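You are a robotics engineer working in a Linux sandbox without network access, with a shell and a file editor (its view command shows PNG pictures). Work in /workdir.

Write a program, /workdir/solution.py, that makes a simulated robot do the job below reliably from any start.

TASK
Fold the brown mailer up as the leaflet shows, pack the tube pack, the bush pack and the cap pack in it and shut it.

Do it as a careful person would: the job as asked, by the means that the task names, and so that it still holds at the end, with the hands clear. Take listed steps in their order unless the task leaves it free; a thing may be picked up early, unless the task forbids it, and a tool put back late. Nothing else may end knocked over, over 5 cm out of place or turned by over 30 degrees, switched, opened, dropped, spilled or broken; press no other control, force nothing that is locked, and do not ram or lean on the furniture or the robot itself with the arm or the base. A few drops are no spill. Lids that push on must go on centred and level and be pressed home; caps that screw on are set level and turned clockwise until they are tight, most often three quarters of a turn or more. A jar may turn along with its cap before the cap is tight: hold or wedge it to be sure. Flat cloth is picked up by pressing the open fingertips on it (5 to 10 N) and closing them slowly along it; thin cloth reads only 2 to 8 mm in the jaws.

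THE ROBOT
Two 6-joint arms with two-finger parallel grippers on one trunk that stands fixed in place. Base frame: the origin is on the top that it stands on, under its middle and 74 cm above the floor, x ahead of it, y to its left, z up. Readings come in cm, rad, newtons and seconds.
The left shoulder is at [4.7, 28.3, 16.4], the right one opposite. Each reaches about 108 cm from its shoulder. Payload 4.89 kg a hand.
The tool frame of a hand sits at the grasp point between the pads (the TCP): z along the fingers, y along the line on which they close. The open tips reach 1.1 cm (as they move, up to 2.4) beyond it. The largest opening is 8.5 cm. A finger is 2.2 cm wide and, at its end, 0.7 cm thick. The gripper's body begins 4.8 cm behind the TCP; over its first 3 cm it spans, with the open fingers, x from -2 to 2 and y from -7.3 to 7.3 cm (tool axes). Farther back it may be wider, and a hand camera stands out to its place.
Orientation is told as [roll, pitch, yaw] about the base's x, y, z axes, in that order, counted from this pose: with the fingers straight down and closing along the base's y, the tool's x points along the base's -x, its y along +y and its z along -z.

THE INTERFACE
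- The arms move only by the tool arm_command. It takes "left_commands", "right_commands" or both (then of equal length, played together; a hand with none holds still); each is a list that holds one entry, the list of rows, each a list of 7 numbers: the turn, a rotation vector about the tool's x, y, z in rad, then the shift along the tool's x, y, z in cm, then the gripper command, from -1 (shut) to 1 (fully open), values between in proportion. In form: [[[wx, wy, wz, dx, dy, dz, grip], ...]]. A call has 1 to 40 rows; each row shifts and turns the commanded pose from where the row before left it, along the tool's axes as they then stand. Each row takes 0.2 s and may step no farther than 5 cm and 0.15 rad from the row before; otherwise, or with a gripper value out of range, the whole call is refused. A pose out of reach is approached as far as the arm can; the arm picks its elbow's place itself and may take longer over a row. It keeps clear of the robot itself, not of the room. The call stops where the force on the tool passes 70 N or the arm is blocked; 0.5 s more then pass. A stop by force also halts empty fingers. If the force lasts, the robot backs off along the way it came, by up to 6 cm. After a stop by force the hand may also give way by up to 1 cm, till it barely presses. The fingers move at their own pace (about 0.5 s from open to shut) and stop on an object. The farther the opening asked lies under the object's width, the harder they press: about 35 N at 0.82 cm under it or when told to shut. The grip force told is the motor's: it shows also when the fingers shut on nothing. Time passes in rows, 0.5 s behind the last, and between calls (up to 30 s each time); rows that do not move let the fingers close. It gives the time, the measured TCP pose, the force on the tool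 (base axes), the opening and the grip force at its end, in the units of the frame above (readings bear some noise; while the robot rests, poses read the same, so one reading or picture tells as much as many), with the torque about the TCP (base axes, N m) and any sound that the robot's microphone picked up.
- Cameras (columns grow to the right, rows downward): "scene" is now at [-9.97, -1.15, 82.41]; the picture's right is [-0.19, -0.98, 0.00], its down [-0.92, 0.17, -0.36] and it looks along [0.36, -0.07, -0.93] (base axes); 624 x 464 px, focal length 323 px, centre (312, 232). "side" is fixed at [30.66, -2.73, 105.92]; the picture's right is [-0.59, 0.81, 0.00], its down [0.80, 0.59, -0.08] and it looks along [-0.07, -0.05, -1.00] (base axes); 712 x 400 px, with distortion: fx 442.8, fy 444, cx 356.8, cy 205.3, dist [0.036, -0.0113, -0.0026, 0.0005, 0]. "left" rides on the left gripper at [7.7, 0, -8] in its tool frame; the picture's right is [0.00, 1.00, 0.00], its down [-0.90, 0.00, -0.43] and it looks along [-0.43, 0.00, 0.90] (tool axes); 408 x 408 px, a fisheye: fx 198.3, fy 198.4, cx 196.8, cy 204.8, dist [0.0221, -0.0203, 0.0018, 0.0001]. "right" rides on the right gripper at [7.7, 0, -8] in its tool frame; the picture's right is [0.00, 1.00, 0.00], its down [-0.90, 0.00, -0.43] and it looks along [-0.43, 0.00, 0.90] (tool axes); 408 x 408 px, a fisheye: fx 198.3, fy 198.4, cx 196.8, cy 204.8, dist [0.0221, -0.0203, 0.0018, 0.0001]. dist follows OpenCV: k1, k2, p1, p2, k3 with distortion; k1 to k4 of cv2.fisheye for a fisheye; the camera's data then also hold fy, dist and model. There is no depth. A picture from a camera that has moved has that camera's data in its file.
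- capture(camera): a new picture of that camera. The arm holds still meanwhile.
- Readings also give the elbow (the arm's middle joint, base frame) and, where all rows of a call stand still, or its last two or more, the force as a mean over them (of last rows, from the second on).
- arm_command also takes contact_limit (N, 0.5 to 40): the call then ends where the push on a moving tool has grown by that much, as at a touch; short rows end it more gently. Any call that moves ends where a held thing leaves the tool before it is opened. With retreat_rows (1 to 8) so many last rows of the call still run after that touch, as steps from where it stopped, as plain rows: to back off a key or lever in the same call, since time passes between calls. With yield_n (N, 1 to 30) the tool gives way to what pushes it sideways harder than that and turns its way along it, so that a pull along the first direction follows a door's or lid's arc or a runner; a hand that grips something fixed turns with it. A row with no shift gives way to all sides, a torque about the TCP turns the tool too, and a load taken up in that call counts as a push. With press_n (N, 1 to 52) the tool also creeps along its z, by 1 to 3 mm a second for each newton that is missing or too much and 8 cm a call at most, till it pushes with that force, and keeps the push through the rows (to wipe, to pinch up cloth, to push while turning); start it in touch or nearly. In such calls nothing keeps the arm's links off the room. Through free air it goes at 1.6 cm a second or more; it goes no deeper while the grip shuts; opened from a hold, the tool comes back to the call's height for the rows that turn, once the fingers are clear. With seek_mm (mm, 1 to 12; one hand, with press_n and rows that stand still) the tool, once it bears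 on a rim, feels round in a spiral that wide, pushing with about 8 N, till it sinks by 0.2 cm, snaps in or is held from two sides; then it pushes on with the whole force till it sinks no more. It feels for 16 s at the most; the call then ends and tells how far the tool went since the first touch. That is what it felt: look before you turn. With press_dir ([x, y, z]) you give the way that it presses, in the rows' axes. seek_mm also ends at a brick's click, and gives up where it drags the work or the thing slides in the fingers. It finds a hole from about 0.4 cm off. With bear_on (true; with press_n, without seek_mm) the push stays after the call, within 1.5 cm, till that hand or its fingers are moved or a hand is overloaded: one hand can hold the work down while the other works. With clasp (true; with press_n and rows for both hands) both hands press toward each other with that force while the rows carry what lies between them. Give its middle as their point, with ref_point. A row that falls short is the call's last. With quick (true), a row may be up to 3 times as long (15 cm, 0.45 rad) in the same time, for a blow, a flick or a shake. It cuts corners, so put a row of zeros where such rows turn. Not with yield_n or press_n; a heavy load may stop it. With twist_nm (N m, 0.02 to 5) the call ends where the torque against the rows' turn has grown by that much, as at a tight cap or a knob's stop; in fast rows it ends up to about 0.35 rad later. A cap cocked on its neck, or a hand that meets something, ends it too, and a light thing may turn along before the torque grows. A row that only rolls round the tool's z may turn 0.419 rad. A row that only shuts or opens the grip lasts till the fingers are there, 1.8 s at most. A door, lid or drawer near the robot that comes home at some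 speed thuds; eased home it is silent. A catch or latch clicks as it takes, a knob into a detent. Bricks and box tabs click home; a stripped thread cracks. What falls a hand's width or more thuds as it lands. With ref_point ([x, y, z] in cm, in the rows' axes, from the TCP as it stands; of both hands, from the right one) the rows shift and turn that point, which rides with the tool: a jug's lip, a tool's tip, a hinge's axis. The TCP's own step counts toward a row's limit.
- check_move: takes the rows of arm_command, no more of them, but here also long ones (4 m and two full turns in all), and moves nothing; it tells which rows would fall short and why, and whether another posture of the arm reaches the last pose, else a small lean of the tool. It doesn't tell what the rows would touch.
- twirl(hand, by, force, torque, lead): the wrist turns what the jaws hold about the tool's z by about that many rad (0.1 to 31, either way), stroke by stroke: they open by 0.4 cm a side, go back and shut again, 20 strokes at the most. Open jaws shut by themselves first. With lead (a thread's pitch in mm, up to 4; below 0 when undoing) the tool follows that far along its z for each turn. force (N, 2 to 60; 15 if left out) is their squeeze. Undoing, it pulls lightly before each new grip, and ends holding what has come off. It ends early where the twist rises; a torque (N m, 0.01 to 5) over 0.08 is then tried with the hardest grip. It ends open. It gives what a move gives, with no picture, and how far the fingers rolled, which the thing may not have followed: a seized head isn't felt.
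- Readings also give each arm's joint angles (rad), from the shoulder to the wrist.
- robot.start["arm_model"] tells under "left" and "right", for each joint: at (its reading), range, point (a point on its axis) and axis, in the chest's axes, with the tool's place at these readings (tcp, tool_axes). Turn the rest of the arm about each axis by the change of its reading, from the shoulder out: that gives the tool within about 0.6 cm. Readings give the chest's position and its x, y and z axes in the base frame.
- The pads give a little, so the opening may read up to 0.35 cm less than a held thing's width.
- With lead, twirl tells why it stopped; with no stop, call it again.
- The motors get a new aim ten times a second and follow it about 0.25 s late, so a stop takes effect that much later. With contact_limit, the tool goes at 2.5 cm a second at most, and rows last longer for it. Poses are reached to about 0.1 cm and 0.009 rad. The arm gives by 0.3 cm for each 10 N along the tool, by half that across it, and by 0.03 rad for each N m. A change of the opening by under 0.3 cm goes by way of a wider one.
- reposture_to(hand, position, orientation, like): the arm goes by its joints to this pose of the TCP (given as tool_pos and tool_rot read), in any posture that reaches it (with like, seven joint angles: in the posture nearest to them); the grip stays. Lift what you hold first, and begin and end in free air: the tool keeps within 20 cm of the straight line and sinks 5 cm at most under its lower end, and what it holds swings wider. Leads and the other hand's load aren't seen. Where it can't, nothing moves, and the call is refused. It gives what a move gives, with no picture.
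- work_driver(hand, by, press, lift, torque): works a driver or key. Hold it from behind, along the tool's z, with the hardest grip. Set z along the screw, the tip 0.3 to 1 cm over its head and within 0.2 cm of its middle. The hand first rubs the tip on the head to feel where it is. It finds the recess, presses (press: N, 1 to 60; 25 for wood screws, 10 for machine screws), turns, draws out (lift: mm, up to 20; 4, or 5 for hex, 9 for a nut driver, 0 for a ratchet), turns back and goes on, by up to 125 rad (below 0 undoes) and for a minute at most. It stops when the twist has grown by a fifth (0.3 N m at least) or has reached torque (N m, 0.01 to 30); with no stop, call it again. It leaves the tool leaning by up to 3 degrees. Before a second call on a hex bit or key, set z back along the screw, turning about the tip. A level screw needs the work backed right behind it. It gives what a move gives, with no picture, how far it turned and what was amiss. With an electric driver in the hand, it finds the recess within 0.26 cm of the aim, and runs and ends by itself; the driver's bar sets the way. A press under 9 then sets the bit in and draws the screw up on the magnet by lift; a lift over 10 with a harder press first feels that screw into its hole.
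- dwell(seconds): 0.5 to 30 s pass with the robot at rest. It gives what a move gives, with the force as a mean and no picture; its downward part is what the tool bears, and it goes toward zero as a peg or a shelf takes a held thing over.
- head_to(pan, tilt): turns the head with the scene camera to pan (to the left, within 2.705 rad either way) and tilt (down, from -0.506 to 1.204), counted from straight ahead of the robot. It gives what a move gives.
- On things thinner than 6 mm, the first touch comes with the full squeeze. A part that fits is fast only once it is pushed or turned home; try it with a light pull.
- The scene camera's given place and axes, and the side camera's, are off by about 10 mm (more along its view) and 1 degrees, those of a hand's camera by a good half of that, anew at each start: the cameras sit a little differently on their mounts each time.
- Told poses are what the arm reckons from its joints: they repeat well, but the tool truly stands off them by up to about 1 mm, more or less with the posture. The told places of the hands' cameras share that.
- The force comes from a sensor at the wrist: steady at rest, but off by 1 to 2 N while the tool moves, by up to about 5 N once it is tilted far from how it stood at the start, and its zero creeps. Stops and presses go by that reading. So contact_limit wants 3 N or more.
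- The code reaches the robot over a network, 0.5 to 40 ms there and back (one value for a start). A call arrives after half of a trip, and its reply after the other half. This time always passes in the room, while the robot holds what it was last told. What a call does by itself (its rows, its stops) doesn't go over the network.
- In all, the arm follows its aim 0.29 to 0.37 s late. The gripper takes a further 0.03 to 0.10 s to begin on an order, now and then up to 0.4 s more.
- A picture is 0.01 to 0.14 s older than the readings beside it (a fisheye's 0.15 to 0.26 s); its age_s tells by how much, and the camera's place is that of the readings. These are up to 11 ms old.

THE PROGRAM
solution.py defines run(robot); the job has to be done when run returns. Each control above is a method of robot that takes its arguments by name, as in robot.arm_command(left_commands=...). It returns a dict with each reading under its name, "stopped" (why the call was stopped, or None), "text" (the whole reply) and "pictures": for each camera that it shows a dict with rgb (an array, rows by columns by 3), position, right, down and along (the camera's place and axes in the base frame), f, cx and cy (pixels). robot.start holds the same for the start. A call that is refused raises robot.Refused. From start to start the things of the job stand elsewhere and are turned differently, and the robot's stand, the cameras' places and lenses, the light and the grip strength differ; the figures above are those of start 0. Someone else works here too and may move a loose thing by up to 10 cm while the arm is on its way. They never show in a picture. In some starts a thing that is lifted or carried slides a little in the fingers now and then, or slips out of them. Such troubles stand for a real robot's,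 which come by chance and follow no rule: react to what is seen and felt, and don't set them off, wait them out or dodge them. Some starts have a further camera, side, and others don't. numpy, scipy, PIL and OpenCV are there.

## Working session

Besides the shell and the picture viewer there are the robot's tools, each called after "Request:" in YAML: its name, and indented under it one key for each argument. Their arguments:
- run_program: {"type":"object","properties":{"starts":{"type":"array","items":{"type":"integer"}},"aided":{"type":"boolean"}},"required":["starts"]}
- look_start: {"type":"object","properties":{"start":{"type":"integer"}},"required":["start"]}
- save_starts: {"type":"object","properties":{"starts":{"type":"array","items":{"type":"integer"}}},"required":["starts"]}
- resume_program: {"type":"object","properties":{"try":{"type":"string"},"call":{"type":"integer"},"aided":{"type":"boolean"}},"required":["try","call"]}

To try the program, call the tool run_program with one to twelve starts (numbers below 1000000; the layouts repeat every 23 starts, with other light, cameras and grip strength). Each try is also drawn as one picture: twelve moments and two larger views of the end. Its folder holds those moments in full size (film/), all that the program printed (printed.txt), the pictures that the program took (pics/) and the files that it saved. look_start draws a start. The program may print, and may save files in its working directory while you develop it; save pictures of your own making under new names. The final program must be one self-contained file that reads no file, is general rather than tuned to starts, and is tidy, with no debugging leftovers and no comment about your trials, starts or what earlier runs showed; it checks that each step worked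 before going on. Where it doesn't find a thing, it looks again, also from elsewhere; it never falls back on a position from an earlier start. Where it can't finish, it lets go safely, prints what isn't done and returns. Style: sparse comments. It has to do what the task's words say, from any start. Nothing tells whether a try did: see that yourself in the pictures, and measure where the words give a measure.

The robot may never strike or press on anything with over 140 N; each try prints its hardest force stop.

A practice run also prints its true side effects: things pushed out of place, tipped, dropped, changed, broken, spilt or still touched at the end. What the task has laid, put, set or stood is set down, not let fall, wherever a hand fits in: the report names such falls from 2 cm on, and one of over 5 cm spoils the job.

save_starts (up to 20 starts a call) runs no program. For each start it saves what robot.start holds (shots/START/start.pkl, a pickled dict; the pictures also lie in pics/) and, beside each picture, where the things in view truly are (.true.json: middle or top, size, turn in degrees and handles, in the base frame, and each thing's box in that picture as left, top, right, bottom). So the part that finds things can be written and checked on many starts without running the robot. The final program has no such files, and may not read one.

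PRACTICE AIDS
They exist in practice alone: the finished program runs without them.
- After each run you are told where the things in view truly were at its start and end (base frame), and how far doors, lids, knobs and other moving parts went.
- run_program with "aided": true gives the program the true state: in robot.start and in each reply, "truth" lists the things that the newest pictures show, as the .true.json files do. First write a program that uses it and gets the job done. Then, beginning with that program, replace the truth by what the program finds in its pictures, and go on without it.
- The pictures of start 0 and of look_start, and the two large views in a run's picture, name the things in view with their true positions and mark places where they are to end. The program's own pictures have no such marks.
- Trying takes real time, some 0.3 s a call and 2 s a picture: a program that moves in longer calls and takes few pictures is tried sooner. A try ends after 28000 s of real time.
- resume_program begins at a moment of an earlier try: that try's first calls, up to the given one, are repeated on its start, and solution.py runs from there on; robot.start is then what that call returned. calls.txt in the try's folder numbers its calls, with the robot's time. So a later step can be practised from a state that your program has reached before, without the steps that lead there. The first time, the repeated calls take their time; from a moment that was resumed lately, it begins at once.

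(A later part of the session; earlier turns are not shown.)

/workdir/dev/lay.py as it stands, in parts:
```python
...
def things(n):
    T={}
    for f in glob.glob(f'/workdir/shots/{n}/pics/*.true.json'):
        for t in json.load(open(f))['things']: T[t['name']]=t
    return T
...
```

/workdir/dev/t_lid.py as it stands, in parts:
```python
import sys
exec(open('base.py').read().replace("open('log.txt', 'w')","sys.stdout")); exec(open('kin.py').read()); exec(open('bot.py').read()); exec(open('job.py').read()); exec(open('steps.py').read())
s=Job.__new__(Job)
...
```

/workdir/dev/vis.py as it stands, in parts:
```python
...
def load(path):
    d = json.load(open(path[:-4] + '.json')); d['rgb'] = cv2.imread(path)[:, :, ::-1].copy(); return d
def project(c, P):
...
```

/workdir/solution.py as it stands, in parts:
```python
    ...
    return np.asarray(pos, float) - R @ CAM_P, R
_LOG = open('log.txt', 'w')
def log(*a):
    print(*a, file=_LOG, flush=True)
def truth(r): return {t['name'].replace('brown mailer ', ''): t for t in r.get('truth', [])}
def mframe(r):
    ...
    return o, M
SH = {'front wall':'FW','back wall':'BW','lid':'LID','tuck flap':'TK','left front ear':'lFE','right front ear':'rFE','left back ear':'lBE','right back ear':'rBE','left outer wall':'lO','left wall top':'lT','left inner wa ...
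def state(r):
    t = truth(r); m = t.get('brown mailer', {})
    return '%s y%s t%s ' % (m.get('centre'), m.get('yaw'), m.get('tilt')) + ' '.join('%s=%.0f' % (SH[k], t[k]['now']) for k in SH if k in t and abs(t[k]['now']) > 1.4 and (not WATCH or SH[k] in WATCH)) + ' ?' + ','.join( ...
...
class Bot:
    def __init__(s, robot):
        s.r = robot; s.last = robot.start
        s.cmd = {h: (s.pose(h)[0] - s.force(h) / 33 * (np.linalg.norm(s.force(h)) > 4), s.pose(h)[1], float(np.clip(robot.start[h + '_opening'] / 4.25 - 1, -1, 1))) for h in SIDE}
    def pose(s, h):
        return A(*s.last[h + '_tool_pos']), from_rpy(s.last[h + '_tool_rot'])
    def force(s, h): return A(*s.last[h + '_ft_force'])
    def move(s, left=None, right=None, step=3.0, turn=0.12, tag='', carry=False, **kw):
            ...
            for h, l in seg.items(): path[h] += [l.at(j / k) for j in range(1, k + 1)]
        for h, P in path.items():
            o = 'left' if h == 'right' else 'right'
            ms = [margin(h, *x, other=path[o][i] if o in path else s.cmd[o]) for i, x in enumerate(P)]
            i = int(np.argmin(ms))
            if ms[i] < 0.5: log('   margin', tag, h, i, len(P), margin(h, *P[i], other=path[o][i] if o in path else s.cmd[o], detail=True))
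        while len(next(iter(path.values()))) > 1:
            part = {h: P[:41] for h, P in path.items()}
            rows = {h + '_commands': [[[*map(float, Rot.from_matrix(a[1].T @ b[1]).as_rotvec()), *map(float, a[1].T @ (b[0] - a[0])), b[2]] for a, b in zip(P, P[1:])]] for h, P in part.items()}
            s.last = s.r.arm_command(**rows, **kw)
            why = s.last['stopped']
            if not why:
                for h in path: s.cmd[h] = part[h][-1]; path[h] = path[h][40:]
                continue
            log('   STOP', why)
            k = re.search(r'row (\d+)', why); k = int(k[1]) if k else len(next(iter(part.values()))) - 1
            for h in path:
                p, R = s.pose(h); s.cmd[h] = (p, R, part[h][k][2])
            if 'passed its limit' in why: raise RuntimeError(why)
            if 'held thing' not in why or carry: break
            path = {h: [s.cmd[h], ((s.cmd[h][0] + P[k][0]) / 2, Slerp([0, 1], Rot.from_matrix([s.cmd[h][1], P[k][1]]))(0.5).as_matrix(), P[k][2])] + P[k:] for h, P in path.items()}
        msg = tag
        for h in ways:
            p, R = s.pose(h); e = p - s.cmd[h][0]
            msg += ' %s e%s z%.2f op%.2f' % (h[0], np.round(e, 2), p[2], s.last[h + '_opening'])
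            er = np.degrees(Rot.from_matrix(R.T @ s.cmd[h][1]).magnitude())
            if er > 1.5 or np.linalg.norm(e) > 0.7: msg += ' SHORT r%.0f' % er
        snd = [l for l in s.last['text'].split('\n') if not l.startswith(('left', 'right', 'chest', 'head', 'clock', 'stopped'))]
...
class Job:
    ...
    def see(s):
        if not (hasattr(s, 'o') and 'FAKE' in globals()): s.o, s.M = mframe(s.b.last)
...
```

```bash
mkdir -p /workdir/src && cd /workdir/src && cat > core.py <<'EOF'
"""Fold a FEFCO 0427 mailer, pack three small packs in it and shut it. Lengths in cm, angles in degrees."""
import re
from itertools import product

import cv2
import numpy as np
from scipy.spatial.transform import Rotation as Rot, Slerp


class Stuck(Exception):
    """A step could not be done."""


def A(*v):
    return np.array(v, float)


def unit(v):
    return np.asarray(v, float) / np.linalg.norm(v)


def cs(deg):
    return np.cos(np.radians(deg)), np.sin(np.radians(deg))


def rot(axis, deg):
    x, y, z = unit(axis)
    K = np.array([[0, -z, y], [z, 0, -x], [-y, x, 0]])
    c, s = cs(deg)
    return np.eye(3) + s * K + (1 - c) * K @ K


def wrap(deg, period=360):
    return (deg + period / 2) % period - period / 2


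X, Y, UP = np.eye(3)
DOWN = np.diag([-1.0, 1.0, -1.0])
SIDE = {'left': 1, 'right': -1}


def other(h):
    return 'left' if h == 'right' else 'right'


def jaws(cm):
    return float(np.clip(cm / 4.25 - 1, -1, 1))


def tip_len(grip):
    return float(np.interp(grip, [-1, -0.5, 0, 0.5, 1], [2.4, 2.33, 2.1, 1.7, 1.1]))


def by_tips(p, R, gap):
    """A pose is (TCP, axes, grip); this one is given by its fingertips."""
    return p - R[:, 2] * tip_len(jaws(gap)), R, jaws(gap)


def shifted(pose, d):
    return pose[0] + d, pose[1], pose[2]


# ---------------------------------------------------------------- arms

LIMITS = np.array([[-2.967, 2.967], [-1.658, 1.955], [0.035, 2.862], [-1.152, 4.765], [-2.967, 2.967], [-3.054, 3.054]])
POST = [(A(0, 0, 0), A(0, 0, 5), 4.5), (A(-7, 0, 10), A(5, 0, 10), 3), (A(-1, 0, 10), A(-14, 0, 75), 2.5)]


def posture(h, p, R):
    """Joint angles (elbow up) and link capsules for a tool pose, or None."""
    mirror = A(1, -SIDE[h], 1)
    z, x = R[:, 2] * mirror, R[:, 0] * mirror
    w, base = p * mirror - 24.22 * z, A(6, -42, 16.4)
    d = w - base
    r2 = d[0] ** 2 + d[1] ** 2 - 13.4 ** 2
    if r2 < 1:
        return None
    q1 = np.arctan2(d[1], d[0]) - np.arctan2(13.4, np.sqrt(r2))
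    f, n = A(np.cos(q1), np.sin(q1), 0), A(-np.sin(q1), np.cos(q1), 0)
    q5 = np.arccos(np.clip(z @ n, -1, 1))
    k = np.cross(z, n) / max(np.sin(q5), 1e-6)
    c = w - 10 * k
    a, b = (c - base) @ f, c[2] - base[2]
    cq = (a * a + b * b - 42.5 ** 2 - 39.2 ** 2) / (2 * 42.5 * 39.2)
    if abs(cq) > 1:
        return None
    q3 = np.arccos(cq)
    q2 = np.arctan2(a, b) - np.arctan2(39.2 * np.sin(q3), 42.5 + 39.2 * cq)
    q4 = (q2 + q3 + np.arctan2(k[2], k @ f) - 1.8 + np.pi) % (2 * np.pi) + 1.8 - np.pi
    q6 = np.arctan2(np.cross(-k, x) @ z, -k @ x)
    e = base + 42.5 * (np.sin(q2) * f + np.cos(q2) * UP)
    links = [(base - 10 * UP, base + 2 * UP, 6), (base + 3.8 * n, base + 15.8 * n, 6), (base + 13.8 * n, e + 13.8 * n, 5),
             (e + 2.7 * n, e + 14.7 * n, 5.5), (e + 0.7 * n, c - 12.7 * n, 3.8), (c - 14.7 * n, c - 0.7 * n, 4),
             (c - k, c + 11 * k, 4), (w - 2 * z, w + 12 * z, 4)]
    return A(q1, q2, q3, q4, q5, q6), [(u * mirror, v * mirror, r) for u, v, r in links]


def hand_capsules(p, R, grip):
    g = (grip + 1) * 2.125
    parts = [((0, -1.5, -12), (0, -1.5, -8), 3), ((0, 1.5, -12), (0, 1.5, -8), 3), ((7.7, 0, -10), (4, 0, -13), 2.2)]
    for s in (-1, 1):
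        parts += [((0, s * 4.3, -8), (0, s * (g + 1.8), -3), 1.8),
                  ((0, s * (g + 0.3), -2), (0, s * (g + 0.3), 1.2 - 0.3 * g), 1.1)]
    return [(p + R @ A(*a), p + R @ A(*b), r) for a, b, r in parts]


def capsules(h, pose):
    arm = posture(h, *pose[:2])
    return (arm[1] if arm else []) + hand_capsules(*pose)


def gaps(U, V):
    """Clearances between two lists of capsules."""
    a, b, r = (np.array(x)[:, None] for x in zip(*U))
    c, d, q = (np.array(x)[None] for x in zip(*V))
    u, v, w = b - a, d - c, a - c
    uu, vv, uv = (u * u).sum(-1) + 1e-9, (v * v).sum(-1) + 1e-9, (u * v).sum(-1)
    uw, vw = (u * w).sum(-1), (v * w).sum(-1)
    s = np.clip((uv * vw - vv * uw) / (uu * vv - uv * uv + 1e-9), 0, 1)
    t = np.clip((uv * s + vw) / vv, 0, 1)
    s = np.clip((uv * t - uw) / uu, 0, 1)
    return np.linalg.norm(w + s[..., None] * u - t[..., None] * v, axis=-1) - r - q


def margin(h, pose, around=()):
    """Room left (cm) to the joint limits, the robot itself, the table and further capsules."""
    arm = posture(h, *pose[:2])
    if arm is None:
        return -50.0
    q, c = arm[0], arm[1] + hand_capsules(*pose)
    own = gaps(c[5:], c[:5])
    return min(20 * np.minimum(q - LIMITS[:, 0], LIMITS[:, 1] - q).min() - 0.6, 20 * (min(q[4], np.pi - q[4]) - 0.3),
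               own[:3, :3].min() - 4.3, own[3:, :3].min() - 3.7, own[3:, 4].min() - 3,
               gaps(c, POST + list(around)).min() - 1, min(min(a[2], b[2]) - r for a, b, r in c[4:11]) - 0.5)


class Leg:
    """Straight piece of a tool path; it rolls the way round that keeps the last joint in its range."""

    def __init__(self, h, a, b):
        self.a, self.b = a, b
        Q = a[1].T @ b[1]
        n = np.cross(UP, Q[:, 2])
        self.swing = n / (np.linalg.norm(n) + 1e-12) * np.arccos(np.clip(Q[2, 2], -1, 1))
        Q = Rot.from_rotvec(-self.swing).as_matrix() @ Q
        self.roll = np.arctan2(Q[1, 0], Q[0, 0])
        if abs(self.roll) > 0.3:
            arms = [posture(h, *self.at(f)[:2]) for f in np.linspace(0, 1, 7)]
            if all(arms) and np.abs(np.diff([q[5] for q, _ in arms])).max() > 3:
                self.roll -= np.copysign(2 * np.pi, self.roll)

    def at(self, f):
        R = Rot.from_rotvec(self.swing * f) * Rot.from_rotvec(UP * self.roll * f)
        return self.a[0] + (self.b[0] - self.a[0]) * f, self.a[1] @ R.as_matrix(), float(self.b[2])

    def rows(self, step, turn):
        need = max(np.linalg.norm(self.b[0] - self.a[0]) / step, np.hypot(np.linalg.norm(self.swing), self.roll) / turn)
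        return max(1, int(np.ceil(need - 1e-6)))


def path_margin(h, way, around=(), enough=-50):
    least = 50
    for a, b in zip(way, way[1:]):
        leg = Leg(h, a, b)
        for f in np.linspace(1, 0, leg.rows(4, 0.35), endpoint=False):
            least = min(least, margin(h, leg.at(f), around))
            if least < enough:
                return least
    return least


class Bot:
    """Moves the hands along lists of poses and keeps track of what they were told."""

    def __init__(self, robot):
        self.robot, self.last, self.heard = robot, robot.start, ''
        self.cmd = {h: self.pose(h) for h in SIDE}

    def pose(self, h):
        R = Rot.from_euler('xyz', self.last[h + '_tool_rot']).as_matrix() @ DOWN
        return A(*self.last[h + '_tool_pos']), R, jaws(self.opening(h))

    def opening(self, h):
        return self.last[h + '_opening']

    def force(self, h):
        return A(*self.last[h + '_ft_force'])

    def wait(self, seconds):
        self.last = self.robot.dwell(seconds=seconds)

    def over(self, h, pose, z):
        """Way to a pose that crosses over at height z or above."""
        now = self.cmd[h]
        return [shifted(now, UP * max(0, z - now[0][2])), shifted(pose, UP * max(0, z - pose[0][2])), pose]

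    def go(self, h, way, **kw):
        self.move({h: way}, **kw)

    def move(self, ways, step=5.0, turn=0.145, **kw):
        path = {h: [self.cmd[h]] for h in ways}
        for i in range(max(map(len, ways.values()))):
            legs = {h: Leg(h, path[h][-1], way[min(i, len(way) - 1)]) for h, way in ways.items()}
            n = max(leg.rows(step, turn) for leg in legs.values())
            for h, leg in legs.items():
                path[h] += [leg.at(j / n) for j in range(1, n + 1)]
        self.play(path, **kw)
        for h in ways:
            p, R, _ = self.pose(h)
            off = np.linalg.norm(p - self.cmd[h][0])
            if off > 2.2 or np.linalg.norm(self.force(h)) < 2.5 and (
                    off > 0.22 or Rot.from_matrix(R.T @ self.cmd[h][1]).magnitude() > 0.02):
                self.cmd[h] = p, R, self.cmd[h][2]
            if off > 2.2:
                raise Stuck('the %s hand fell short of its aim' % h)

    def play(self, path, **kw):
        def row(a, b):
            return [*map(float, Rot.from_matrix(a[1].T @ b[1]).as_rotvec()), *map(float, a[1].T @ (b[0] - a[0])), b[2]]

        def halfway(a, b):
            return (a[0] + b[0]) / 2, Slerp([0, 1], Rot.from_matrix([a[1], b[1]]))(0.5).as_matrix(), b[2]

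        while (n := min(40, len(next(iter(path.values()))) - 1)) > 0:
            rows = {h + '_commands': [[row(P[i], P[i + 1]) for i in range(n)]] for h, P in path.items()}
            self.last = self.robot.arm_command(**rows, **kw)
            self.heard += ''.join(re.findall(r'heard:.*', self.last['text']))
            why = self.last['stopped']
            if not why:
                self.cmd.update({h: P[n] for h, P in path.items()})
                path = {h: P[n:] for h, P in path.items()}
                continue
            n = min(n, int((re.findall(r'row (\d+)', why) or [n])[0]))
            overload = 'passed its limit' in why
            for h in SIDE if overload else path:
                self.cmd[h] = *self.pose(h)[:2], (path[h][n] if h in path else self.cmd[h])[2]
            if 'held thing' not in why:
                if overload or 'contact_limit' not in kw:
                    raise Stuck('a hand was blocked')
                return
            path = {h: [self.cmd[h], halfway(self.cmd[h], P[n])] + P[n:] for h, P in path.items()}
EOF
cat > see.py <<'EOF'


# ---------------------------------------------------------------- shapes

def blank():
    """Panels as name: (parent, point on the crease, direction away from it, outline).

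    The origin is the middle of the base, u runs along the front wall and v towards the lid."""
    def both(half):
        return half + [(-u, v) for u, v in half[::-1]]

    ear = [(10, 6.25), (14.9, 6.25), (15.3, 6.7), (15.3, 10.7), (13, 12), (10, 12.2)]
    panels = {
        'base': (None, (0, 0), (0, 1), both([(10.33, -5.9), (10.33, 5.9)])),
        'front': ('base', (0, -5.9), (0, -1), both([(0.1, -11.2), (0.85, -11.55), (1.2, -12.4), (10, -12.4), (10, -5.9)])),
        'back': ('base', (0, 5.9), (0, 1), both([(10, 5.9), (10, 12.43)])),
        'lid': ('back', (0, 12.43), (0, 1), both([(9.2, 12.43), (9.2, 23.9)])),
        'tuck': ('lid', (0, 23.9), (0, 1), both([(8.6, 23.9), (8.6, 27.5), (8, 29.1), (6.4, 29.75)]))}
    inner = [(17.51, 5.55), (23.7, 5.25), (23.7, 4.1), (23.95, 4.1), (23.95, 2.2), (23.7, 2.2)]
    sides = {
        'front ear': ('front', 10, [(u, -v) for u, v in ear[::-1]]),
        'back ear': ('back', 10, ear),
        'outer': ('base', 10.33, [(10.33, -6), (16.83, -6), (16.83, 6), (10.33, 6)]),
        'top': ('outer', 16.83, [(16.83, -6), (17.51, -5.55), (17.51, 5.55), (16.83, 6)]),
        'inner': ('top', 17.51, [(u, -v) for u, v in inner] + inner[::-1]),
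        'wing': ('lid', 9.2, [(9.2, 12.85), (11, 13.4), (12.3, 14.5), (13.5, 16), (14.5, 17.5), (14.5, 21.4), (9.2, 23.2)])}
    for m, (name, (parent, hinge, outline)) in product((1, -1), sides.items()):
        parent = parent if parent in panels else (parent, m)
        panels[name, m] = parent, (m * hinge, 0), (m, 0), [(m * u, v) for u, v in outline][::m]
    return panels


class Shape:
    """Hinged flat panels. A state holds x, y, z, yaw and the angles of the creases."""

    def __init__(self, panels, thick, step):
        self.panels, self.thick = panels, thick
        rim, normal, along, fill, owner = [], [], [], [], []
        for i, (_, _, _, outline) in enumerate(panels.values()):
            P = np.array(outline, float)
            for a, b in zip(P, np.roll(P, -1, 0)):
                t, n = unit(b - a), max(1, round(np.linalg.norm(b - a) / step))
                for f in (0, *((np.arange(n) + 0.5) / n)):
                    rim.append((*(a + f * (b - a)), 0))
                    along.append((*t, 0))
                    normal.append((t[1], -t[0], 0) if f else (0, 0, 0))
                    owner.append(i)
            fill += [(*(P.mean(0) + f * (p - P.mean(0))), 0, i) for p in P for f in (0.45, 0.85)]
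        self.rim, self.normal, self.along, self.owner, self.fill = map(np.array, (rim, normal, along, owner, fill))

    def frames(self, state):
        F = {None: (rot(UP, state['yaw']), A(state['x'], state['y'], state.get('z', 0) + self.thick / 2))}
        for name, (parent, at, out, _) in self.panels.items():
            R, t = F[parent]
            Q, at = rot((out[1], -out[0], 0), state.get(name, 0)), A(*at, 0)
            F[name] = R @ Q, t + R @ (at - Q @ at)
        return [np.array(x[1:]) for x in zip(*F.values())]

    def place(self, state, points, owner):
        R, t = self.frames(state)
        return np.einsum('nij,...nj->...ni', R[owner], points) + t[owner]

    def faces(self):
        return np.array([self.rim + s * self.thick / 2 * UP for s in (-1, 1)])

    def mask(self, view, state):
        q = np.round(view.project(self.place(state, self.faces(), self.owner)).clip(-2000, 2000) * 8).astype(np.int32)
        mask = np.zeros(view.rgb.shape[:2], np.uint8)
        for i in range(len(self.panels)):
            low, high = q[:, self.owner == i]
            for polygon in (low, high, cv2.convexHull(np.vstack([low, high])) if len(self.panels) == 1 else high):
                cv2.fillPoly(mask, [polygon], 1, shift=3)
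        return mask


def box(length, width, height):
    outline = [(a * length / 2, b * width / 2) for a, b in ((1, -1), (1, 1), (-1, 1), (-1, -1))]
    return Shape({'body': (None, (0, 0), (0, 1), outline)}, height, 0.4)


MAILER = Shape(blank(), 0.3, 0.8)
PACKS = {'tube': (13.5, 3.4, 1.7), 'bush': (7.0, 4.2, 1.7), 'cap': (6.6, 4.2, 1.7)}
EOF
cat > job.py <<'EOF'


# ---------------------------------------------------------------- the job

WORK = 29.5


class Job:
    def __init__(self, robot):
        self.robot, self.bot = robot, Bot(robot)
        self.state = {}

    # ---- poses in the mailer's frame; side m = 1 belongs to the left hand, m = -1 to the right

    def at(self, u, v, z, cam, az=0, lean=0, pitch=0, gap=0, m=1, where=None):
        """Fingertips at a point, the hand's camera towards cam, its wrist leaning towards az and pitched to the front."""
        if m < 0:
            u, cam, az = -u, 180 - cam, 180 - az
        x, y, yaw = where or self.where()
        M, (c, s) = rot(UP, yaw), cs(az)
        R = M @ rot((-s, c, 0), lean) @ rot(X, pitch) @ rot(UP, cam + 180) @ DOWN
        return by_tips(A(x, y, 0) + M @ A(u, v, z), R, gap)

    def where(self):
        return self.state['x'], self.state['y'], self.state['yaw']

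    def hand(self, m):
        return 'left' if m > 0 else 'right'

    def rest(self, h):
        return A(38, 30 * SIDE[h], 28), DOWN, 1

    def approach(self, plan, z):
        """Take the hands to the poses that plan() gives, again if the mailer is no longer where it was."""
        for _ in range(4):
            before = A(*self.where())
            self.bot.move({h: self.bot.over(h, pose, z) for h, pose in plan().items()})
            self.look()
            if np.abs((A(*self.where()) - before) * (1, 1, 0.3)).max() < 1:
                return
        raise Stuck('the mailer does not stay in place')

    # ---- lifting a flat panel by its edge

    def edge(self, hinge, out, r, m=1):
        """Poses of a finger's flat side on a panel's edge, by the panel's angle and the push in cm."""
        def pose(a, push, z=0.0):
            c, s = cs(a)
            u, v = A(*hinge) + A(*cs(out)) * (r * c + 1.1 - push + 0.2 * s)
            return self.at(u, v, z + (r - 0.008 * a) * s, out, m=m)
        return pose

    def lift(self, h, edge, force):
        bot = self.bot
        bot.go(h, [edge(0, 2.2, 1)])
        bot.go(h, [edge(0, 2.2, 0.05)] * 2, step=0.3)
        z = self.ground = bot.pose(h)[0][2] - tip_len(-1) - 0.3
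        push, outward = force / 30, unit(edge(0, 0)[0] - edge(0, 1)[0])
        bot.go(h, [edge(0, 2.2, 0.7), edge(0, -0.8, 0.7)])
        bot.go(h, [edge(0, -0.8, z), edge(0, push, z), edge(0, push, z)], step=0.3)
        for _ in range(4):
            felt = bot.force(h) @ outward
            if felt > 0.7 * force:
                break
            push += (force - felt) / 30 if felt > 2 else 0.45
            bot.go(h, [edge(0, push, z)] * 2, step=0.3)
        bot.go(h, [edge(a, push + 0.002 * a, z) for a in (*np.arange(1.5, 16, 2), *range(18, 89, 5))])

    # ---- front and back walls

    def raise_front(self):
        bot, plan = self.bot, {}

        def option(w, u, v, cam, lean):
            hold, edge = (lambda z: self.at(u, v, z, cam, *lean)), self.edge((u, -5.9), 270, 6.5)
            room = min(margin(w, edge(*x), capsules(other(w), hold(0))) for x in ((0, -1), (88, 0)))
            return min(room, margin(other(w), hold(0)), 4), w, hold, edge

        def hover():
            options = product(SIDE, (-6, -3.5, 3.5, 6), (0, 3), (0, 180), ((0, 0), (20, 12), (160, 12)))
            _, plan['w'], plan['hold'], plan['edge'] = max((option(*o) for o in options), key=lambda o: o[0])
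            return {other(plan['w']): plan['hold'](2), plan['w']: plan['edge'](0, 2.2, 2)}

        self.approach(hover, 14)
        w, hold, edge = plan['w'], plan['hold'], plan['edge']
        bot.go(other(w), [hold(1), hold(-0.9), hold(-0.9)], step=0.3)
        self.lift(w, edge, 11)
        bot.move({w: [edge(88, -3), edge(88, -7.5), edge(88, -7.5, 4)], other(w): [hold(-0.9), hold(-0.9), hold(10)]}, step=3)
        self.state['front'] = 42
        return SIDE[w]

    def grip_front(self, m):
        bot, w = self.bot, self.hand(m)
        G = lambda v, z, gap: self.at(5, v, z - tip_len(jaws(gap)), 0, gap=gap, m=m)
        self.approach(lambda: {w: G(-8.3, 9.5, 8.5), other(w): self.rest(other(w))}, 13)
        bot.go(w, [G(-8.3, 3.2, 8.5)], step=3)
        bot.go(w, [G(-8, 3.2, 5.5), G(-7, 3.3, 3), G(-5.9, 3.5, 0), G(-5.9, 3.5, 0), G(-5.9, 3.6, 0)], step=0.6)

    def drag(self, m, x, let_go=True):
        """Bring the mailer, held by its front wall, square in front of the robot."""
        G = lambda v, z, gap, *where: self.at(5, v, z - tip_len(jaws(gap)), 0, gap=gap, m=m, where=where)
        mid = max(self.state['x'], min(x, 32)), *self.where()[1:]
        self.state.update(x=x, y=0, yaw=90)
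        self.bot.go(self.hand(m), [G(-5.9, 3.6, 0, *mid), G(-5.9, 3.6, 0)], step=1.5, turn=0.06)
        if let_go:
            self.bot.go(self.hand(m), [G(-7.5, 3.4, 5.5), G(-8.3, 3.2, 8.5), G(-8.3, 3.2, 8.5), G(-8.3, 10, 8.5)], step=2)

    def raise_back(self, m):
        """Crease the back wall by pinning it down and swinging the base over it."""
        bot, w, h = self.bot, self.hand(m), self.hand(-m)
        self.grip_front(m)
        self.drag(m, 36.5, let_go=False)
        hold = lambda z, v=11.3: self.at(5, v, z, 90, 80, 32, m=-m)
        bot.go(h, bot.over(h, hold(1.2), 14))
        bot.go(h, [hold(-0.1)] * 2, step=0.3)

        def swing(a):
            lean, (c, s) = np.interp(a, [70, 140], [0, 30]), cs(a)
            return self.at(5, 5.9 - 11.8 * c + 1.15 * cs(lean)[1], 0.15 + 11.8 * s + 1.15 * cs(lean)[0], 0, 90, lean, m=m)

        bot.go(w, [swing(a) for a in range(0, 121, 5)])
        bot.go(h, [hold(2, 13), self.at(13, 19, 5, 90, 80, 25, m=-m), self.at(15, 19, 18, 90, m=-m),
                   self.at(26, 4, 24, 90, m=-m)], step=3)
        bot.go(w, [swing(a) for a in range(125, 141, 5)])
        bot.wait(5)
        bot.go(w, [swing(a) for a in range(140, -1, -5)])
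        self.drag(m, WORK + 1.3)
        self.state.update(x=WORK, front=46, back=66)

    def hold_flap(self, m, worker):
        """Pin the flat side flap m with two fingertips while the other hand goes to its start."""
        h, hold = self.hand(m), lambda z: self.at(16.3, 0, z, 270, gap=6.8, m=m)
        self.approach(lambda: {h: hold(2), other(h): worker()}, 16)
        self.bot.go(h, [hold(1), hold(-0.9), hold(-0.9)], step=0.3)

    def leave_flap(self, m):
        way = [self.at(16.3, 0, z, 270, gap=gap, m=m) for z, gap in ((0.3, 6.8), (0.8, 7.4), (12, 7.4))]
        self.bot.go(self.hand(m), way, step=3)

    def set_front(self, m):
        """Fold the front wall well past upright, so that it springs back to upright."""
        bot, w = self.bot, self.hand(m)

        def push(a):
            c, s = cs(a)
            if a < 90:
                return self.at(3, -6.6 - 6.4 * c - 0.15 * s, max(0.5, 6.5 * s - 1.8), 0, m=m)
            return self.at(3, -6.4 - 5 * c - 0.15 * s, 0.15 + 5 * s - 0.15 * c, 0, m=m)

        bot.go(w, bot.over(w, push(15), 10))
        bot.go(w, [push(a) for a in (*range(40, 151, 10), 154, 154)])
        bot.wait(5)
        bot.go(w, [push(a) for a in (*range(144, 59, -12), 60)])
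        self.state.update({'front': 86, ('front ear', 1): -12, ('front ear', -1): -12})

    # ---- ears and side walls

    def back_ear(self, m):
        bot, w = self.bot, self.hand(m)

        def push(a):
            (c, s), gap = cs(a), np.interp(a, [0, 90, 130], [8.5, 4.5, 2.5])
            v = 6.05 - 4.2 * s + np.interp(a, [60, 110], [0, 0.4]) - gap / 2
            return self.at(11.3 + 4.2 * c + 0.15 * s, v, np.interp(a, [30, 90], [1.4, 2.3]), 0,
                           np.interp(a, [80, 130], [0, -50]), 12, gap=gap, m=m)

        behind = lambda u, v, z: self.at(u, v - 4.25, z, 0, 0, 12, gap=8.5, m=m)
        bot.go(w, bot.over(w, behind(17.5, 7, 9), 12) + [behind(16.5, 9.3, 4), behind(15.3, 9.3, 1.5)], step=4)
        bot.go(w, [push(a) for a in (*range(0, 91, 15), 100, 115, 130, 130)], step=1.5)
        bot.wait(3)
        bot.go(w, [push(a) for a in range(115, 59, -18)] + [self.at(16, v, z, 0, gap=4, m=m) for v, z in ((-0.5, 3), (-1.5, 10))], step=2)
        self.state.update({'back': 60, ('back ear', m): 73})

    def front_ear(self, m):
        bot, w = self.bot, self.hand(m)

        def twist(a, gap=0.5, z=2.8, dv=0):
            c, s = cs(a)
            return self.at(10 + 4.2 * c, -5.9 + 4.2 * s + dv, z, a, gap=gap, m=m)

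        bot.go(w, bot.over(w, twist(0, 5, 8.5, -1), 9) + [twist(0, 5, dv=-1), twist(0, 2.5, dv=-0.5), twist(0), twist(0)], step=4)
        bot.go(w, [twist(a) for a in range(8, 153, 8)])
        bot.wait(4)
        bot.go(w, [twist(a) for a in range(144, 87, -8)] + [twist(88, 2), twist(88, 2), twist(88, 2, 9)])
        self.state['front ear', m] = 86

    def crease_inner(self, m):
        bot, w, edge = self.bot, self.hand(m), self.edge((16.83, 0), 0, 6.87, m)
        bot.go(w, bot.over(w, edge(0, 2.2, 1.2), 11))
        self.lift(w, edge, 13)

        def push(a):
            c, s = cs(a)
            return self.at(18.2 + 4.8 * c + 0.15 * s, -2.5, 0.15 + 4.8 * s - 0.15 * c, 0, m=m)

        bot.go(w, [self.at(19.5, -1.5, 6, 0, m=m)] + [push(a) for a in (*range(90, 146, 11), 150, 150)], step=2)
        bot.go(w, [self.at(u, v, z, 0, m=m) for u, v, z in ((16, -2.5, 5), (19, -2.5, 5), (23.2, -1, 4.5))], step=2)
        self.state['inner', m] = 75

    def crease_outer(self, m):
        bot, w, edge, z = self.bot, self.hand(m), self.edge((10.33, -1), 0, 7.33, m), self.ground
        bot.go(w, [self.at(23.2, -1, 1, 0, m=m), edge(0, -1, z + 0.5)], step=2)
        bot.go(w, [edge(0, -0.8, z), edge(0, 0.3, z), edge(0, 0.3, z)], step=0.3)
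        bot.go(w, [edge(a, 0.3 + 0.002 * a, z) for a in (*np.arange(1.5, 16, 2), *range(18, 89, 5))])
        bot.go(w, [edge(88, -2), edge(88, -7), edge(88, -7, 5)], step=3)
        self.state['outer', m] = 42

    def lid_pose(self, m, v, z, gap=8.5):
        return self.at(4.5, v - gap / 2, z, 0, gap=gap, m=m)

    def hold_lid(self, m):
        bot, h = self.bot, self.hand(m)
        self.approach(lambda: {h: self.lid_pose(m, 21.5, 24)}, 28)
        way = [(21.5, 17.5), (17, 17.5), (13, 19.5), (6.5, 20.5), (6.5, 20.5, 6), (6.5, 20.5, 3.5), (6.5, 20.5, 1.5),
               (6.35, 20.5, 0), (6.35, 20.5, 0), (6.35, 20.25, 0), (6.35, 20.25, 0)]
        bot.go(h, [self.lid_pose(m, *x) for x in way], step=2)
        self.state['back'] = 86

    def leave_lid(self, m):
        way = [(6.35, 20.5, 0), (8.3, 20.5, 4), (8.3, 20.5, 4), (8.3, 27, 4)]
        self.bot.go(self.hand(m), [self.lid_pose(m, *x) for x in way] + [self.at(22, -1, 26, 0, m=m)], step=3)

    def roll(self, m):
        """Roll the inner wall over the ears, keep it loosely between the pads and seat its tabs with the palm."""
        bot, w = self.bot, self.hand(m)

        def P(u, z, lean, gap, finger=1):
            (c, s), half = cs(lean), finger * max(gap, 1) / 2
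            return self.at(u - half * c, 2.5, z + half * s + 0.9, 90, 0, lean, 33, gap, m)

        lead = lambda *x: P(*x, finger=-1)
        bot.go(w, bot.over(w, lead(17.5, 13, 15, 7.5), 14) + [lead(17.5, 9.3, 20, 7.5)])
        bot.go(w, [lead(12.5, 9.3, 33, 7.5), lead(11.3, 8.3, 35, 7.5)] + [lead(10.5, 7.5, 35, gap) for gap in (7.5, 6.3, 5.1, 4.1)]
               + [P(12.1, 5.1, 35, 4.1), P(10.6, 5.1, 30, 4.6), P(10.55, 4.9, 15, 4.2), P(10.55, 4.5, 0, 3.7)], step=1, turn=0.1)
        bot.heard = ''
        bot.go(w, [P(10.5, z, 0, gap) for z, gap in ((3.8, 2.9), (3.3, 2.2), (2.5, 1.6), (1.7, 1.6), (1.7, 0.9), (1.7, 0.9))], step=0.4)
        bot.go(w, [P(10.5, -0.6, 0, 0.9)] * 3, step=0.2)
        bot.go(w, [P(10.5, 1.7, 0, 0.9), P(10.5, 1.7, 0, 2.5), P(10.5, 1.7, 0, 2.5)], step=1)
        self.state.update({(name, m): 90 for name in ('outer', 'top', 'inner', 'front ear', 'back ear')})
        return bot.heard.count('click')

    def wall_pose(self, m, gap, back=0):
        return self.at(10, -0.35 * back, 3 + back, 90, pitch=20, gap=gap, m=m)

    def hold_wall(self, m):
        self.bot.go(self.hand(m), [self.wall_pose(m, gap) for gap in (3, 1.5, 0, 0)], step=2)

    def square_up(self, m):
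        self.state.update(x=WORK, y=0, yaw=90)
        self.bot.go(self.hand(m), [self.wall_pose(m, 0)], step=1, turn=0.06)

    def leave_wall(self, m):
        self.bot.go(self.hand(m), [self.wall_pose(m, 3, back) for back in (0, 0, 8)], step=3)

    # ---- lid

    def fold_tuck(self, m):
        bot, w = self.bot, self.hand(m)

        def twist(a, gap=0.5, r=2.4):
            c, s = cs(a - 6)
            return self.at(4, 7.8 - r * s, 18 + r * c, 0, pitch=a - 6, gap=gap, m=m)

        bot.go(w, bot.over(w, twist(6, 8.5, 8), 27) + [twist(6, 8.5)])
        bot.go(w, [twist(6, 4), twist(0, 1.5), twist(0), twist(0)] + [twist(a) for a in range(8, 113, 8)])
        bot.wait(2)
        bot.go(w, [twist(a) for a in range(104, 63, -8)] + [twist(62, 2.5), twist(62, 2.5), twist(62, 2.5, 9),
                                                           self.at(18, -8, 24, 0, pitch=30, gap=2.5, m=m)])
        self.state['tuck'] = 62

    def wing_pose(self, m, fold, lid, gap=0.5, back=0, dv=0):
        x, y, yaw = self.where()
        M, L, (c, s) = rot(UP, yaw), rot(X, lid), cs(48)
        W = L @ rot(UP, -m * fold)
        along, top = -W @ A(m * c, 0, s), W @ A(-m * s, 0, c)
        p = A(0, 5.9 + dv, 6.65) + L @ A(m * 9.2, 0, 7) + W @ A(m * 2.6, 0, 0) - along * back
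        return by_tips(A(x, y, 0) + M @ p, M @ np.column_stack([top, np.cross(along, top), along]), gap)

    def fold_wings(self):
        """Both hands turn the wings in and draw the lid forward by them until they are inside the side walls."""
        bot = self.bot

        def both(way):
            bot.move({self.hand(m): [self.wing_pose(m, *x) for x in way] for m in (1, -1)}, step=3)

        self.approach(lambda: {self.hand(m): self.wing_pose(m, 0, 0, 6, 6, 0.7) for m in (1, -1)}, 22)
        both([(0, 0, 6, 0, 0.7), (0, 0, 3, 0, 0.5), (0, 0, 1.5), (0, 0), (0, 0)] + [(a, 0) for a in (*range(8, 97, 8), 100)])
        both([(97, 0, 0)] * 3)
        both([(97, a, 0) for a in range(5, 26, 5)] + [(95, a, 0) for a in range(30, 51, 5)] + [(92, 54, 0)])
        bot.wait(2)
        both([(92, 54, 2)] * 3 + [(92, 54, 2, 7)])
        bot.move({self.hand(m): [self.at(20, -16, 20, 90, pitch=50, m=m)] for m in (1, -1)})
        self.state.update({'lid': 32, ('wing', 1): 83, ('wing', -1): 83})

    def shut(self, m):
        """Two fingertips, one on the lid and one on the tuck, steer the tuck inside the front wall."""
        bot, w, h = self.bot, self.hand(m), self.hand(-m)

        def straddle(lid, tuck, wider=0, back=0):
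            way = lambda a: A(-cs(a)[1], cs(a)[0])
            pitch = lid + tuck / 2 - 90
            v, z = A(6.3, 6.65) + 11.47 * way(lid) + (back - 4 * cs(tuck / 2)[1]) * way(pitch)
            return self.at(2, v, z, 0, pitch=pitch, gap=8 * cs(tuck / 2)[0] + 0.3 + wider, m=m)

        def press(lid, gap=7.5):
            c, s = cs(lid)
            return self.at(2, 6.3 - 7.5 * s + 0.15 * c - gap / 2, 6.8 + 7.5 * c + 0.15 * s, 0, gap=gap, m=m)

        stop = lambda v, z: self.at(7, v, z, 0, 80, 22, m=-m)
        self.approach(lambda: {w: straddle(27, 66, 1.5, 5), h: stop(10, 6)}, 24)
        bot.move({w: [straddle(27, 66, 1.5)], h: [stop(7.3, 3)]}, step=2)
        bot.go(w, [straddle(*x) for x in ((30, 75), (36, 88), (45, 105), (55, 110), (61, 110), (67, 108))], step=1, turn=0.08)
        bot.go(w, [press(68, 6), press(70)], step=1, turn=0.08)
        bot.go(w, [press(a) for a in (80, 88, 92, 92)], step=0.4)
        bot.wait(8)
        bot.go(w, [press(a) for a in (88, 80, 60)], step=0.4)
        bot.move({w: [self.at(12, -4, 22, 0, gap=8.5, m=m), self.rest(w)], h: [stop(10, 14), self.rest(h)]})
        self.state.update({'lid': 94, 'tuck': 85, ('wing', 1): 89, ('wing', -1): 89})

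    def survey(self):
        bot = self.bot
        bot.move({h: bot.over(h, (A(30, 17 * m, 30), DOWN, -1), 40) for h, m in SIDE.items()})
        self.robot.head_to(pan=0, tilt=1.2)
        self.look()
        square = (0, 0, 90)
        bot.move({h: [self.at(22, -36, 22, 0, 300, 15, m=m, where=square)] for h, m in SIDE.items()})
        self.look()

    def run(self):
        self.survey()
        m = self.raise_front()
        self.raise_back(m)
        self.hold_flap(1, lambda: self.at(3, -13, 9, 0, m=-1))
        self.set_front(-1)
        self.back_ear(-1)
        self.front_ear(-1)
        self.leave_flap(1)
        self.hold_flap(-1, lambda: self.at(19, 0, 12, 0))
        self.back_ear(1)
        self.front_ear(1)
        self.look()
        self.crease_inner(1)
        self.crease_outer(1)
        self.leave_flap(-1)
        self.hold_lid(-1)
        self.look()
        self.roll(1)
        self.hold_wall(1)
        self.leave_lid(-1)
        self.square_up(1)
        self.look()
        self.crease_inner(-1)
        self.crease_outer(-1)
        self.look()
        self.roll(-1)
        self.leave_wall(-1)
        self.look()
        self.fold_tuck(-1)
        self.leave_wall(1)
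        self.fold_wings()
        self.shut(-1)
        self.look()


def run(robot):
    Job(robot).run()
EOF
cat > dev.py <<'EOF'


# ---- development wrapper
import sys, pickle, time, traceback
_LOG = open('log.txt', 'w')
def log(*a): print(*a, file=_LOG, flush=True)
NAMES = {'front wall': 'front', 'back wall': 'back', 'lid': 'lid', 'tuck flap': 'tuck'}
for _s, _m in (('right', 1), ('left', -1)):
    for _a, _b in (('front ear', 'front ear'), ('back ear', 'back ear'), ('outer wall', 'outer'), ('wall top', 'top'), ('inner wall', 'inner'), ('lid wing', 'wing')): NAMES[_s + ' ' + _a] = (_b, _m)
def short(k): return k[:2].upper() if isinstance(k, str) else ''.join(w[0] for w in k[0].split()).upper() + '+-'[k[1] < 0]
def truth(r): return {t['name'].replace('brown mailer ', ''): t for t in r.get('truth', [])}
def true_state(r):
    t = truth(r); s = {NAMES[k]: t[k]['now'] for k in NAMES if k in t}
    if 'brown mailer' in t: m = t['brown mailer']; s.update(x=m['centre'][0], y=m['centre'][1], yaw=m['yaw'])
    return s
class Count:
    def __init__(s, r): s._r = r; s.n = 0; s.start = r.start; s.Refused = r.Refused; s.known = {}; s.shown = {}
    def __getattr__(s, k):
        def f(**kw):
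            s.n += 1; r = getattr(s._r, k)(**kw); s.reply = r; s.known.update(true_state(r))
            if r.get('stopped') and 'held thing' not in r['stopped']: log('   STOP', r['stopped'][:90])
            return r
        return f
    def news(s):
        out = ''
        if 'x' in s.known and any(abs(s.known[k] - s.shown.get(k, 999)) > t for k, t in (('x', 0.25), ('y', 0.25), ('yaw', 1.1))):
            out += '@%.1f,%.1f,%.0f ' % tuple(s.known[k] for k in ('x', 'y', 'yaw')); s.shown.update({k: s.known[k] for k in ('x', 'y', 'yaw')})
        for k in NAMES.values():
            if k in s.known and abs(s.known[k] - s.shown.get(k, 0)) > 2.5: out += '%s=%.0f ' % (short(k), s.known[k]); s.shown[k] = s.known[k]
        return out
def caller():
    f = sys._getframe(2)
    while f.f_code.co_name in ('go', 'move', '_move', 'both', '<lambda>', 'approach'): f = f.f_back
    return '%s+%d' % (f.f_code.co_name, f.f_lineno - f.f_code.co_firstlineno)
_play = Bot.play
def _devplay(s, path, **kw):
    tag = caller()
    for h, P in path.items():
        o = other(h); ms = [margin(h, x, capsules(o, path[o][i] if o in path else s.cmd[o])) for i, x in enumerate(P)]
        if min(ms) < 0.3: log('   MARGIN', tag, h, int(np.argmin(ms)), len(P), round(min(ms), 1), np.round(P[int(np.argmin(ms))][0], 1))
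    heard = s.heard
    try: _play(s, path, **kw)
    finally:
        msg = ''
        for h in path:
            e = s.pose(h)[0] - s.cmd[h][0]; f = s.force(h); msg += ' ' + h[0]
            if np.linalg.norm(e) > 0.25: msg += ' e' + ','.join('%.1f' % x for x in e)
            if np.linalg.norm(f) > 3: msg += ' F' + ','.join('%.0f' % x for x in f)
            if abs(s.opening(h) - (s.cmd[h][2] + 1) * 4.25) > 0.12: msg += ' op%.2f' % s.opening(h)
        if not QUIET: log('#%d' % s.robot.n, tag + msg, s.robot.news(), s.heard[len(heard):], '' if 'held thing' not in (s.last['stopped'] or '') else 'LEFT')
Bot.play = _devplay
QUIET = False
def run(robot):
    t0 = time.time()
    try: main(Count(robot))
    except Exception: log(''.join(traceback.format_exc().splitlines(True)[-9:]))
    log('real', round(time.time() - t0))
EOF
cat > x1.py <<'EOF'
class Aided(Job):
    k = 0
    def look(s):
        if 'FAKE' in globals():
            if not s.state: s.state.update({k: v for k, v in true_state(s.robot.start).items() if k in ('x', 'y', 'yaw')})
            return
        pics = {}; seen = {}; things = {}
        if not s.k: log('pictures in reply', list(s.bot.last.get('pictures', {})))
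        for c in ('scene', 'left', 'right'):
            r = s.robot.capture(camera=c); pics[c] = {k: r['pictures'][c][k] for k in r['pictures'][c]}; seen.update(true_state(r)); things.update(truth(r))
        pickle.dump(dict(pics=pics, seen=seen, known=dict(s.robot.known), things=things, expect=dict(s.state), poses={h: s.bot.pose(h) for h in SIDE}), open('look%02d.pkl' % s.k, 'wb'))
        s.k += 1; s.state.update({k: s.robot.known[k] for k in ('x', 'y', 'yaw')})
        log('#%d look %d t=%.0f' % (s.robot.n, s.k - 1, r['clock']), s.robot.news())
def main(robot): Aided(robot).run()
EOF
cat > mk.sh <<'EOF'
#!/bin/bash
cd /workdir/src; cat core.py see.py job.py "$@" > ../solution.py
EOF
cat > fake.py <<'EOF'
import sys,pickle,json,glob
FAKE=True
exec(open('/workdir/solution.py').read().replace("open('log.txt', 'w')","sys.stdout"))
QUIET=len(sys.argv)<3
class Fake:
    class Refused(Exception): pass
    def __init__(s,n):
        s.start=pickle.load(open(f'/workdir/shots/{n}/start.pkl','rb')); s.t=0
        T={}
        for k in (n+46,n+23,n):
            for f in glob.glob(f'/workdir/shots/{k}/pics/*.true.json'):
                for t in json.load(open(f))['things']: T[t['name']]=t
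        s.start['truth']=list(T.values()); s.r=dict(s.start)
        s.P={h:[A(*s.r[h+'_tool_pos']),Rot.from_euler('xyz',s.r[h+'_tool_rot']).as_matrix()@DOWN] for h in SIDE}
    def arm_command(s,**k):
        n=0
        for h in SIDE:
            for row in k.get(h+'_commands',[[]])[0]:
                p,R=s.P[h]; assert np.linalg.norm(row[3:6])<=5.001 and np.linalg.norm(row[:3])<=0.1501,row
                s.P[h]=[p+R@A(*row[3:6]),R@Rot.from_rotvec(row[:3]).as_matrix()]; s.r[h+'_opening']=(row[6]+1)*4.25
            n=max(n,len(k.get(h+'_commands',[[]])[0]))
            s.r[h+'_tool_pos']=list(s.P[h][0]); s.r[h+'_tool_rot']=list(Rot.from_matrix(s.P[h][1]@DOWN).as_euler('xyz'))
        s.t+=n*0.2+0.5; s.r['text']=''; s.r['stopped']=None; s.r['clock']=s.t
        return dict(s.r)
    def dwell(s,seconds): s.t+=seconds; return dict(s.r)
    def head_to(s,**k): return dict(s.r)
for n in (range(23) if sys.argv[1]=='all' else sys.argv[1].split(',')):
    print('start',n); f=Fake(int(n)); run(f); print('time',round(f.t))
EOF
cat > last.sh <<'EOF'
#!/bin/bash
cd /workdir; for D in $(ls -d runs/* | tail -${1:-1}); do echo $D; cat $D/log.txt | cut -c1-200; tail -5 $D/printed.txt; done
EOF
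chmod +x mk.sh last.sh; ./mk.sh dev.py x1.py; python3 fake.py 0,3,14,19
```

```text
start 0
   MARGIN lift+14 right 23 24 0.1 [32.4  1.2  7.9]
   MARGIN raise_front+17 right 0 9 0.1 [32.4  1.2  7.9]
   MARGIN raise_front+17 left 0 9 0.1 [24.1  0.8  1.4]
   MARGIN fold_wings+12 left 6 7 -0.3 [40.1  8.9  7.7]
   MARGIN fold_wings+12 right 6 7 -0.3 [40.1 -8.9  7.7]
   MARGIN fold_wings+13 left 0 7 -0.3 [40.1  8.9  7.7]
   MARGIN fold_wings+13 right 0 7 -0.3 [40.1 -8.9  7.7]
real 1
time 322
start 3
   MARGIN lift+14 right 23 24 0.1 [ 26.  -12.5   7.9]
   MARGIN raise_front+17 right 0 9 0.1 [ 26.  -12.5   7.9]
   MARGIN raise_front+17 left 0 9 0.1 [18.3 -9.5  1.4]
   MARGIN fold_wings+12 left 6 7 -0.3 [40.1  8.9  7.7]
   MARGIN fold_wings+12 right 6 7 -0.3 [40.1 -8.9  7.7]
   MARGIN fold_wings+13 left 0 7 -0.3 [40.1  8.9  7.7]
   MARGIN fold_wings+13 right 0 7 -0.3 [40.1 -8.9  7.7]
real 1
time 325
start 14
   MARGIN lift+14 left 23 24 0.1 [35.3 -3.8  7.9]
   MARGIN raise_front+17 left 0 9 0.1 [35.3 -3.8  7.9]
   MARGIN raise_front+17 right 0 9 0.1 [27.8 -7.3  1.4]
   MARGIN fold_wings+12 left 6 7 -0.3 [40.1  8.9  7.7]
   MARGIN fold_wings+12 right 6 7 -0.3 [40.1 -8.9  7.7]
   MARGIN fold_wings+13 left 0 7 -0.3 [40.1  8.9  7.7]
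   MARGIN fold_wings+13 right 0 7 -0.3 [40.1 -8.9  7.7]
real 1
time 322
start 19
   MARGIN lift+14 left 23 24 0.1 [26.1 -6.5  7.9]
   MARGIN raise_front+17 left 0 9 0.1 [26.1 -6.5  7.9]
   MARGIN raise_front+17 right 0 9 0.1 [17.9 -7.3  1.4]
   MARGIN fold_wings+12 left 6 7 -0.3 [40.1  8.9  7.7]
   MARGIN fold_wings+12 right 6 7 -0.3 [40.1 -8.9  7.7]
   MARGIN fold_wings+13 left 0 7 -0.3 [40.1  8.9  7.7]
   MARGIN fold_wings+13 right 0 7 -0.3 [40.1 -8.9  7.7]
real 1
time 323
```

```bash
cd /workdir/src; python3 - <<'EOF'
s=open('job.py').read()
s=s.replace("(0, 3), (0, 180), ((0, 0), (20, 12), (160, 12)))","(2, 4.3), (0, 180), ((0, 0), (20, 12), (160, 12), (90, 12)))")
s=s.replace("[(92, 54, 0)])","[(92, 52, 0)])").replace("both([(92, 54, 2)] * 3 + [(92, 54, 2, 7)])","both([(92, 52, 2)] * 3 + [(92, 50, 2, 7)])")
open('job.py','w').write(s)
EOF
./mk.sh dev.py x1.py; python3 fake.py all | grep -v "^real\|^time" | tr '\n' ' ' | sed 's/start/\nstart/g' | cut -c1-330
```

```text
start 0 
start 1 
start 2 
start 3 
start 4 
start 5 
start 6 
start 7 
start 8 
start 9    MARGIN grip_front+4 left 3 4 -2.3 [11.2  7.5  3.2]    MARGIN grip_front+5 left 0 8 -2.3 [11.2  7.5  3.2]    MARGIN drag+5 left 0 52 -1.0 [13.2  6.1  3.6] 
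start 10 
start 11 
start 12 
start 13 
start 14 
start 15    MARGIN grip_front+3 left 8 16 0.1 [ 40.4 -10.3  13. ]    MARGIN grip_front+3 right 8 16 0.1 [ 31.9 -19.6  21.1] 
start 16 
start 17 
start 18    MARGIN lift+14 left 23 24 -0.8 [10.2 16.   7.9]    MARGIN raise_front+17 left 0 9 -0.8 [10.2 16.   7.9]    MARGIN raise_front+17 right 0 9 -0.8 [17.4 15.7  1.4]    MARGIN grip_front+3 left 8 15 0.0 [ 4.3 10.9 13. ]    MARGIN grip_front+4 left 3 4 -2.3 [7.1 7.5 3.2]    MARGIN grip_front+5 left 0 8 -2.3 [7.1 7.5 3.2]  
start 19 
start 20    MARGIN grip_front+3 left 7 16 -3.8 [ 2.6  7.4 13. ]    MARGIN grip_front+4 left 3 4 -5.3 [7.1 2.1 3.2]    MARGIN grip_front+5 left 0 8 -5.3 [7.1 2.1 3.2]    MARGIN drag+5 left 0 68 -3.7 [9.5 2.4 3.6] 
start 21 
start 22 
```

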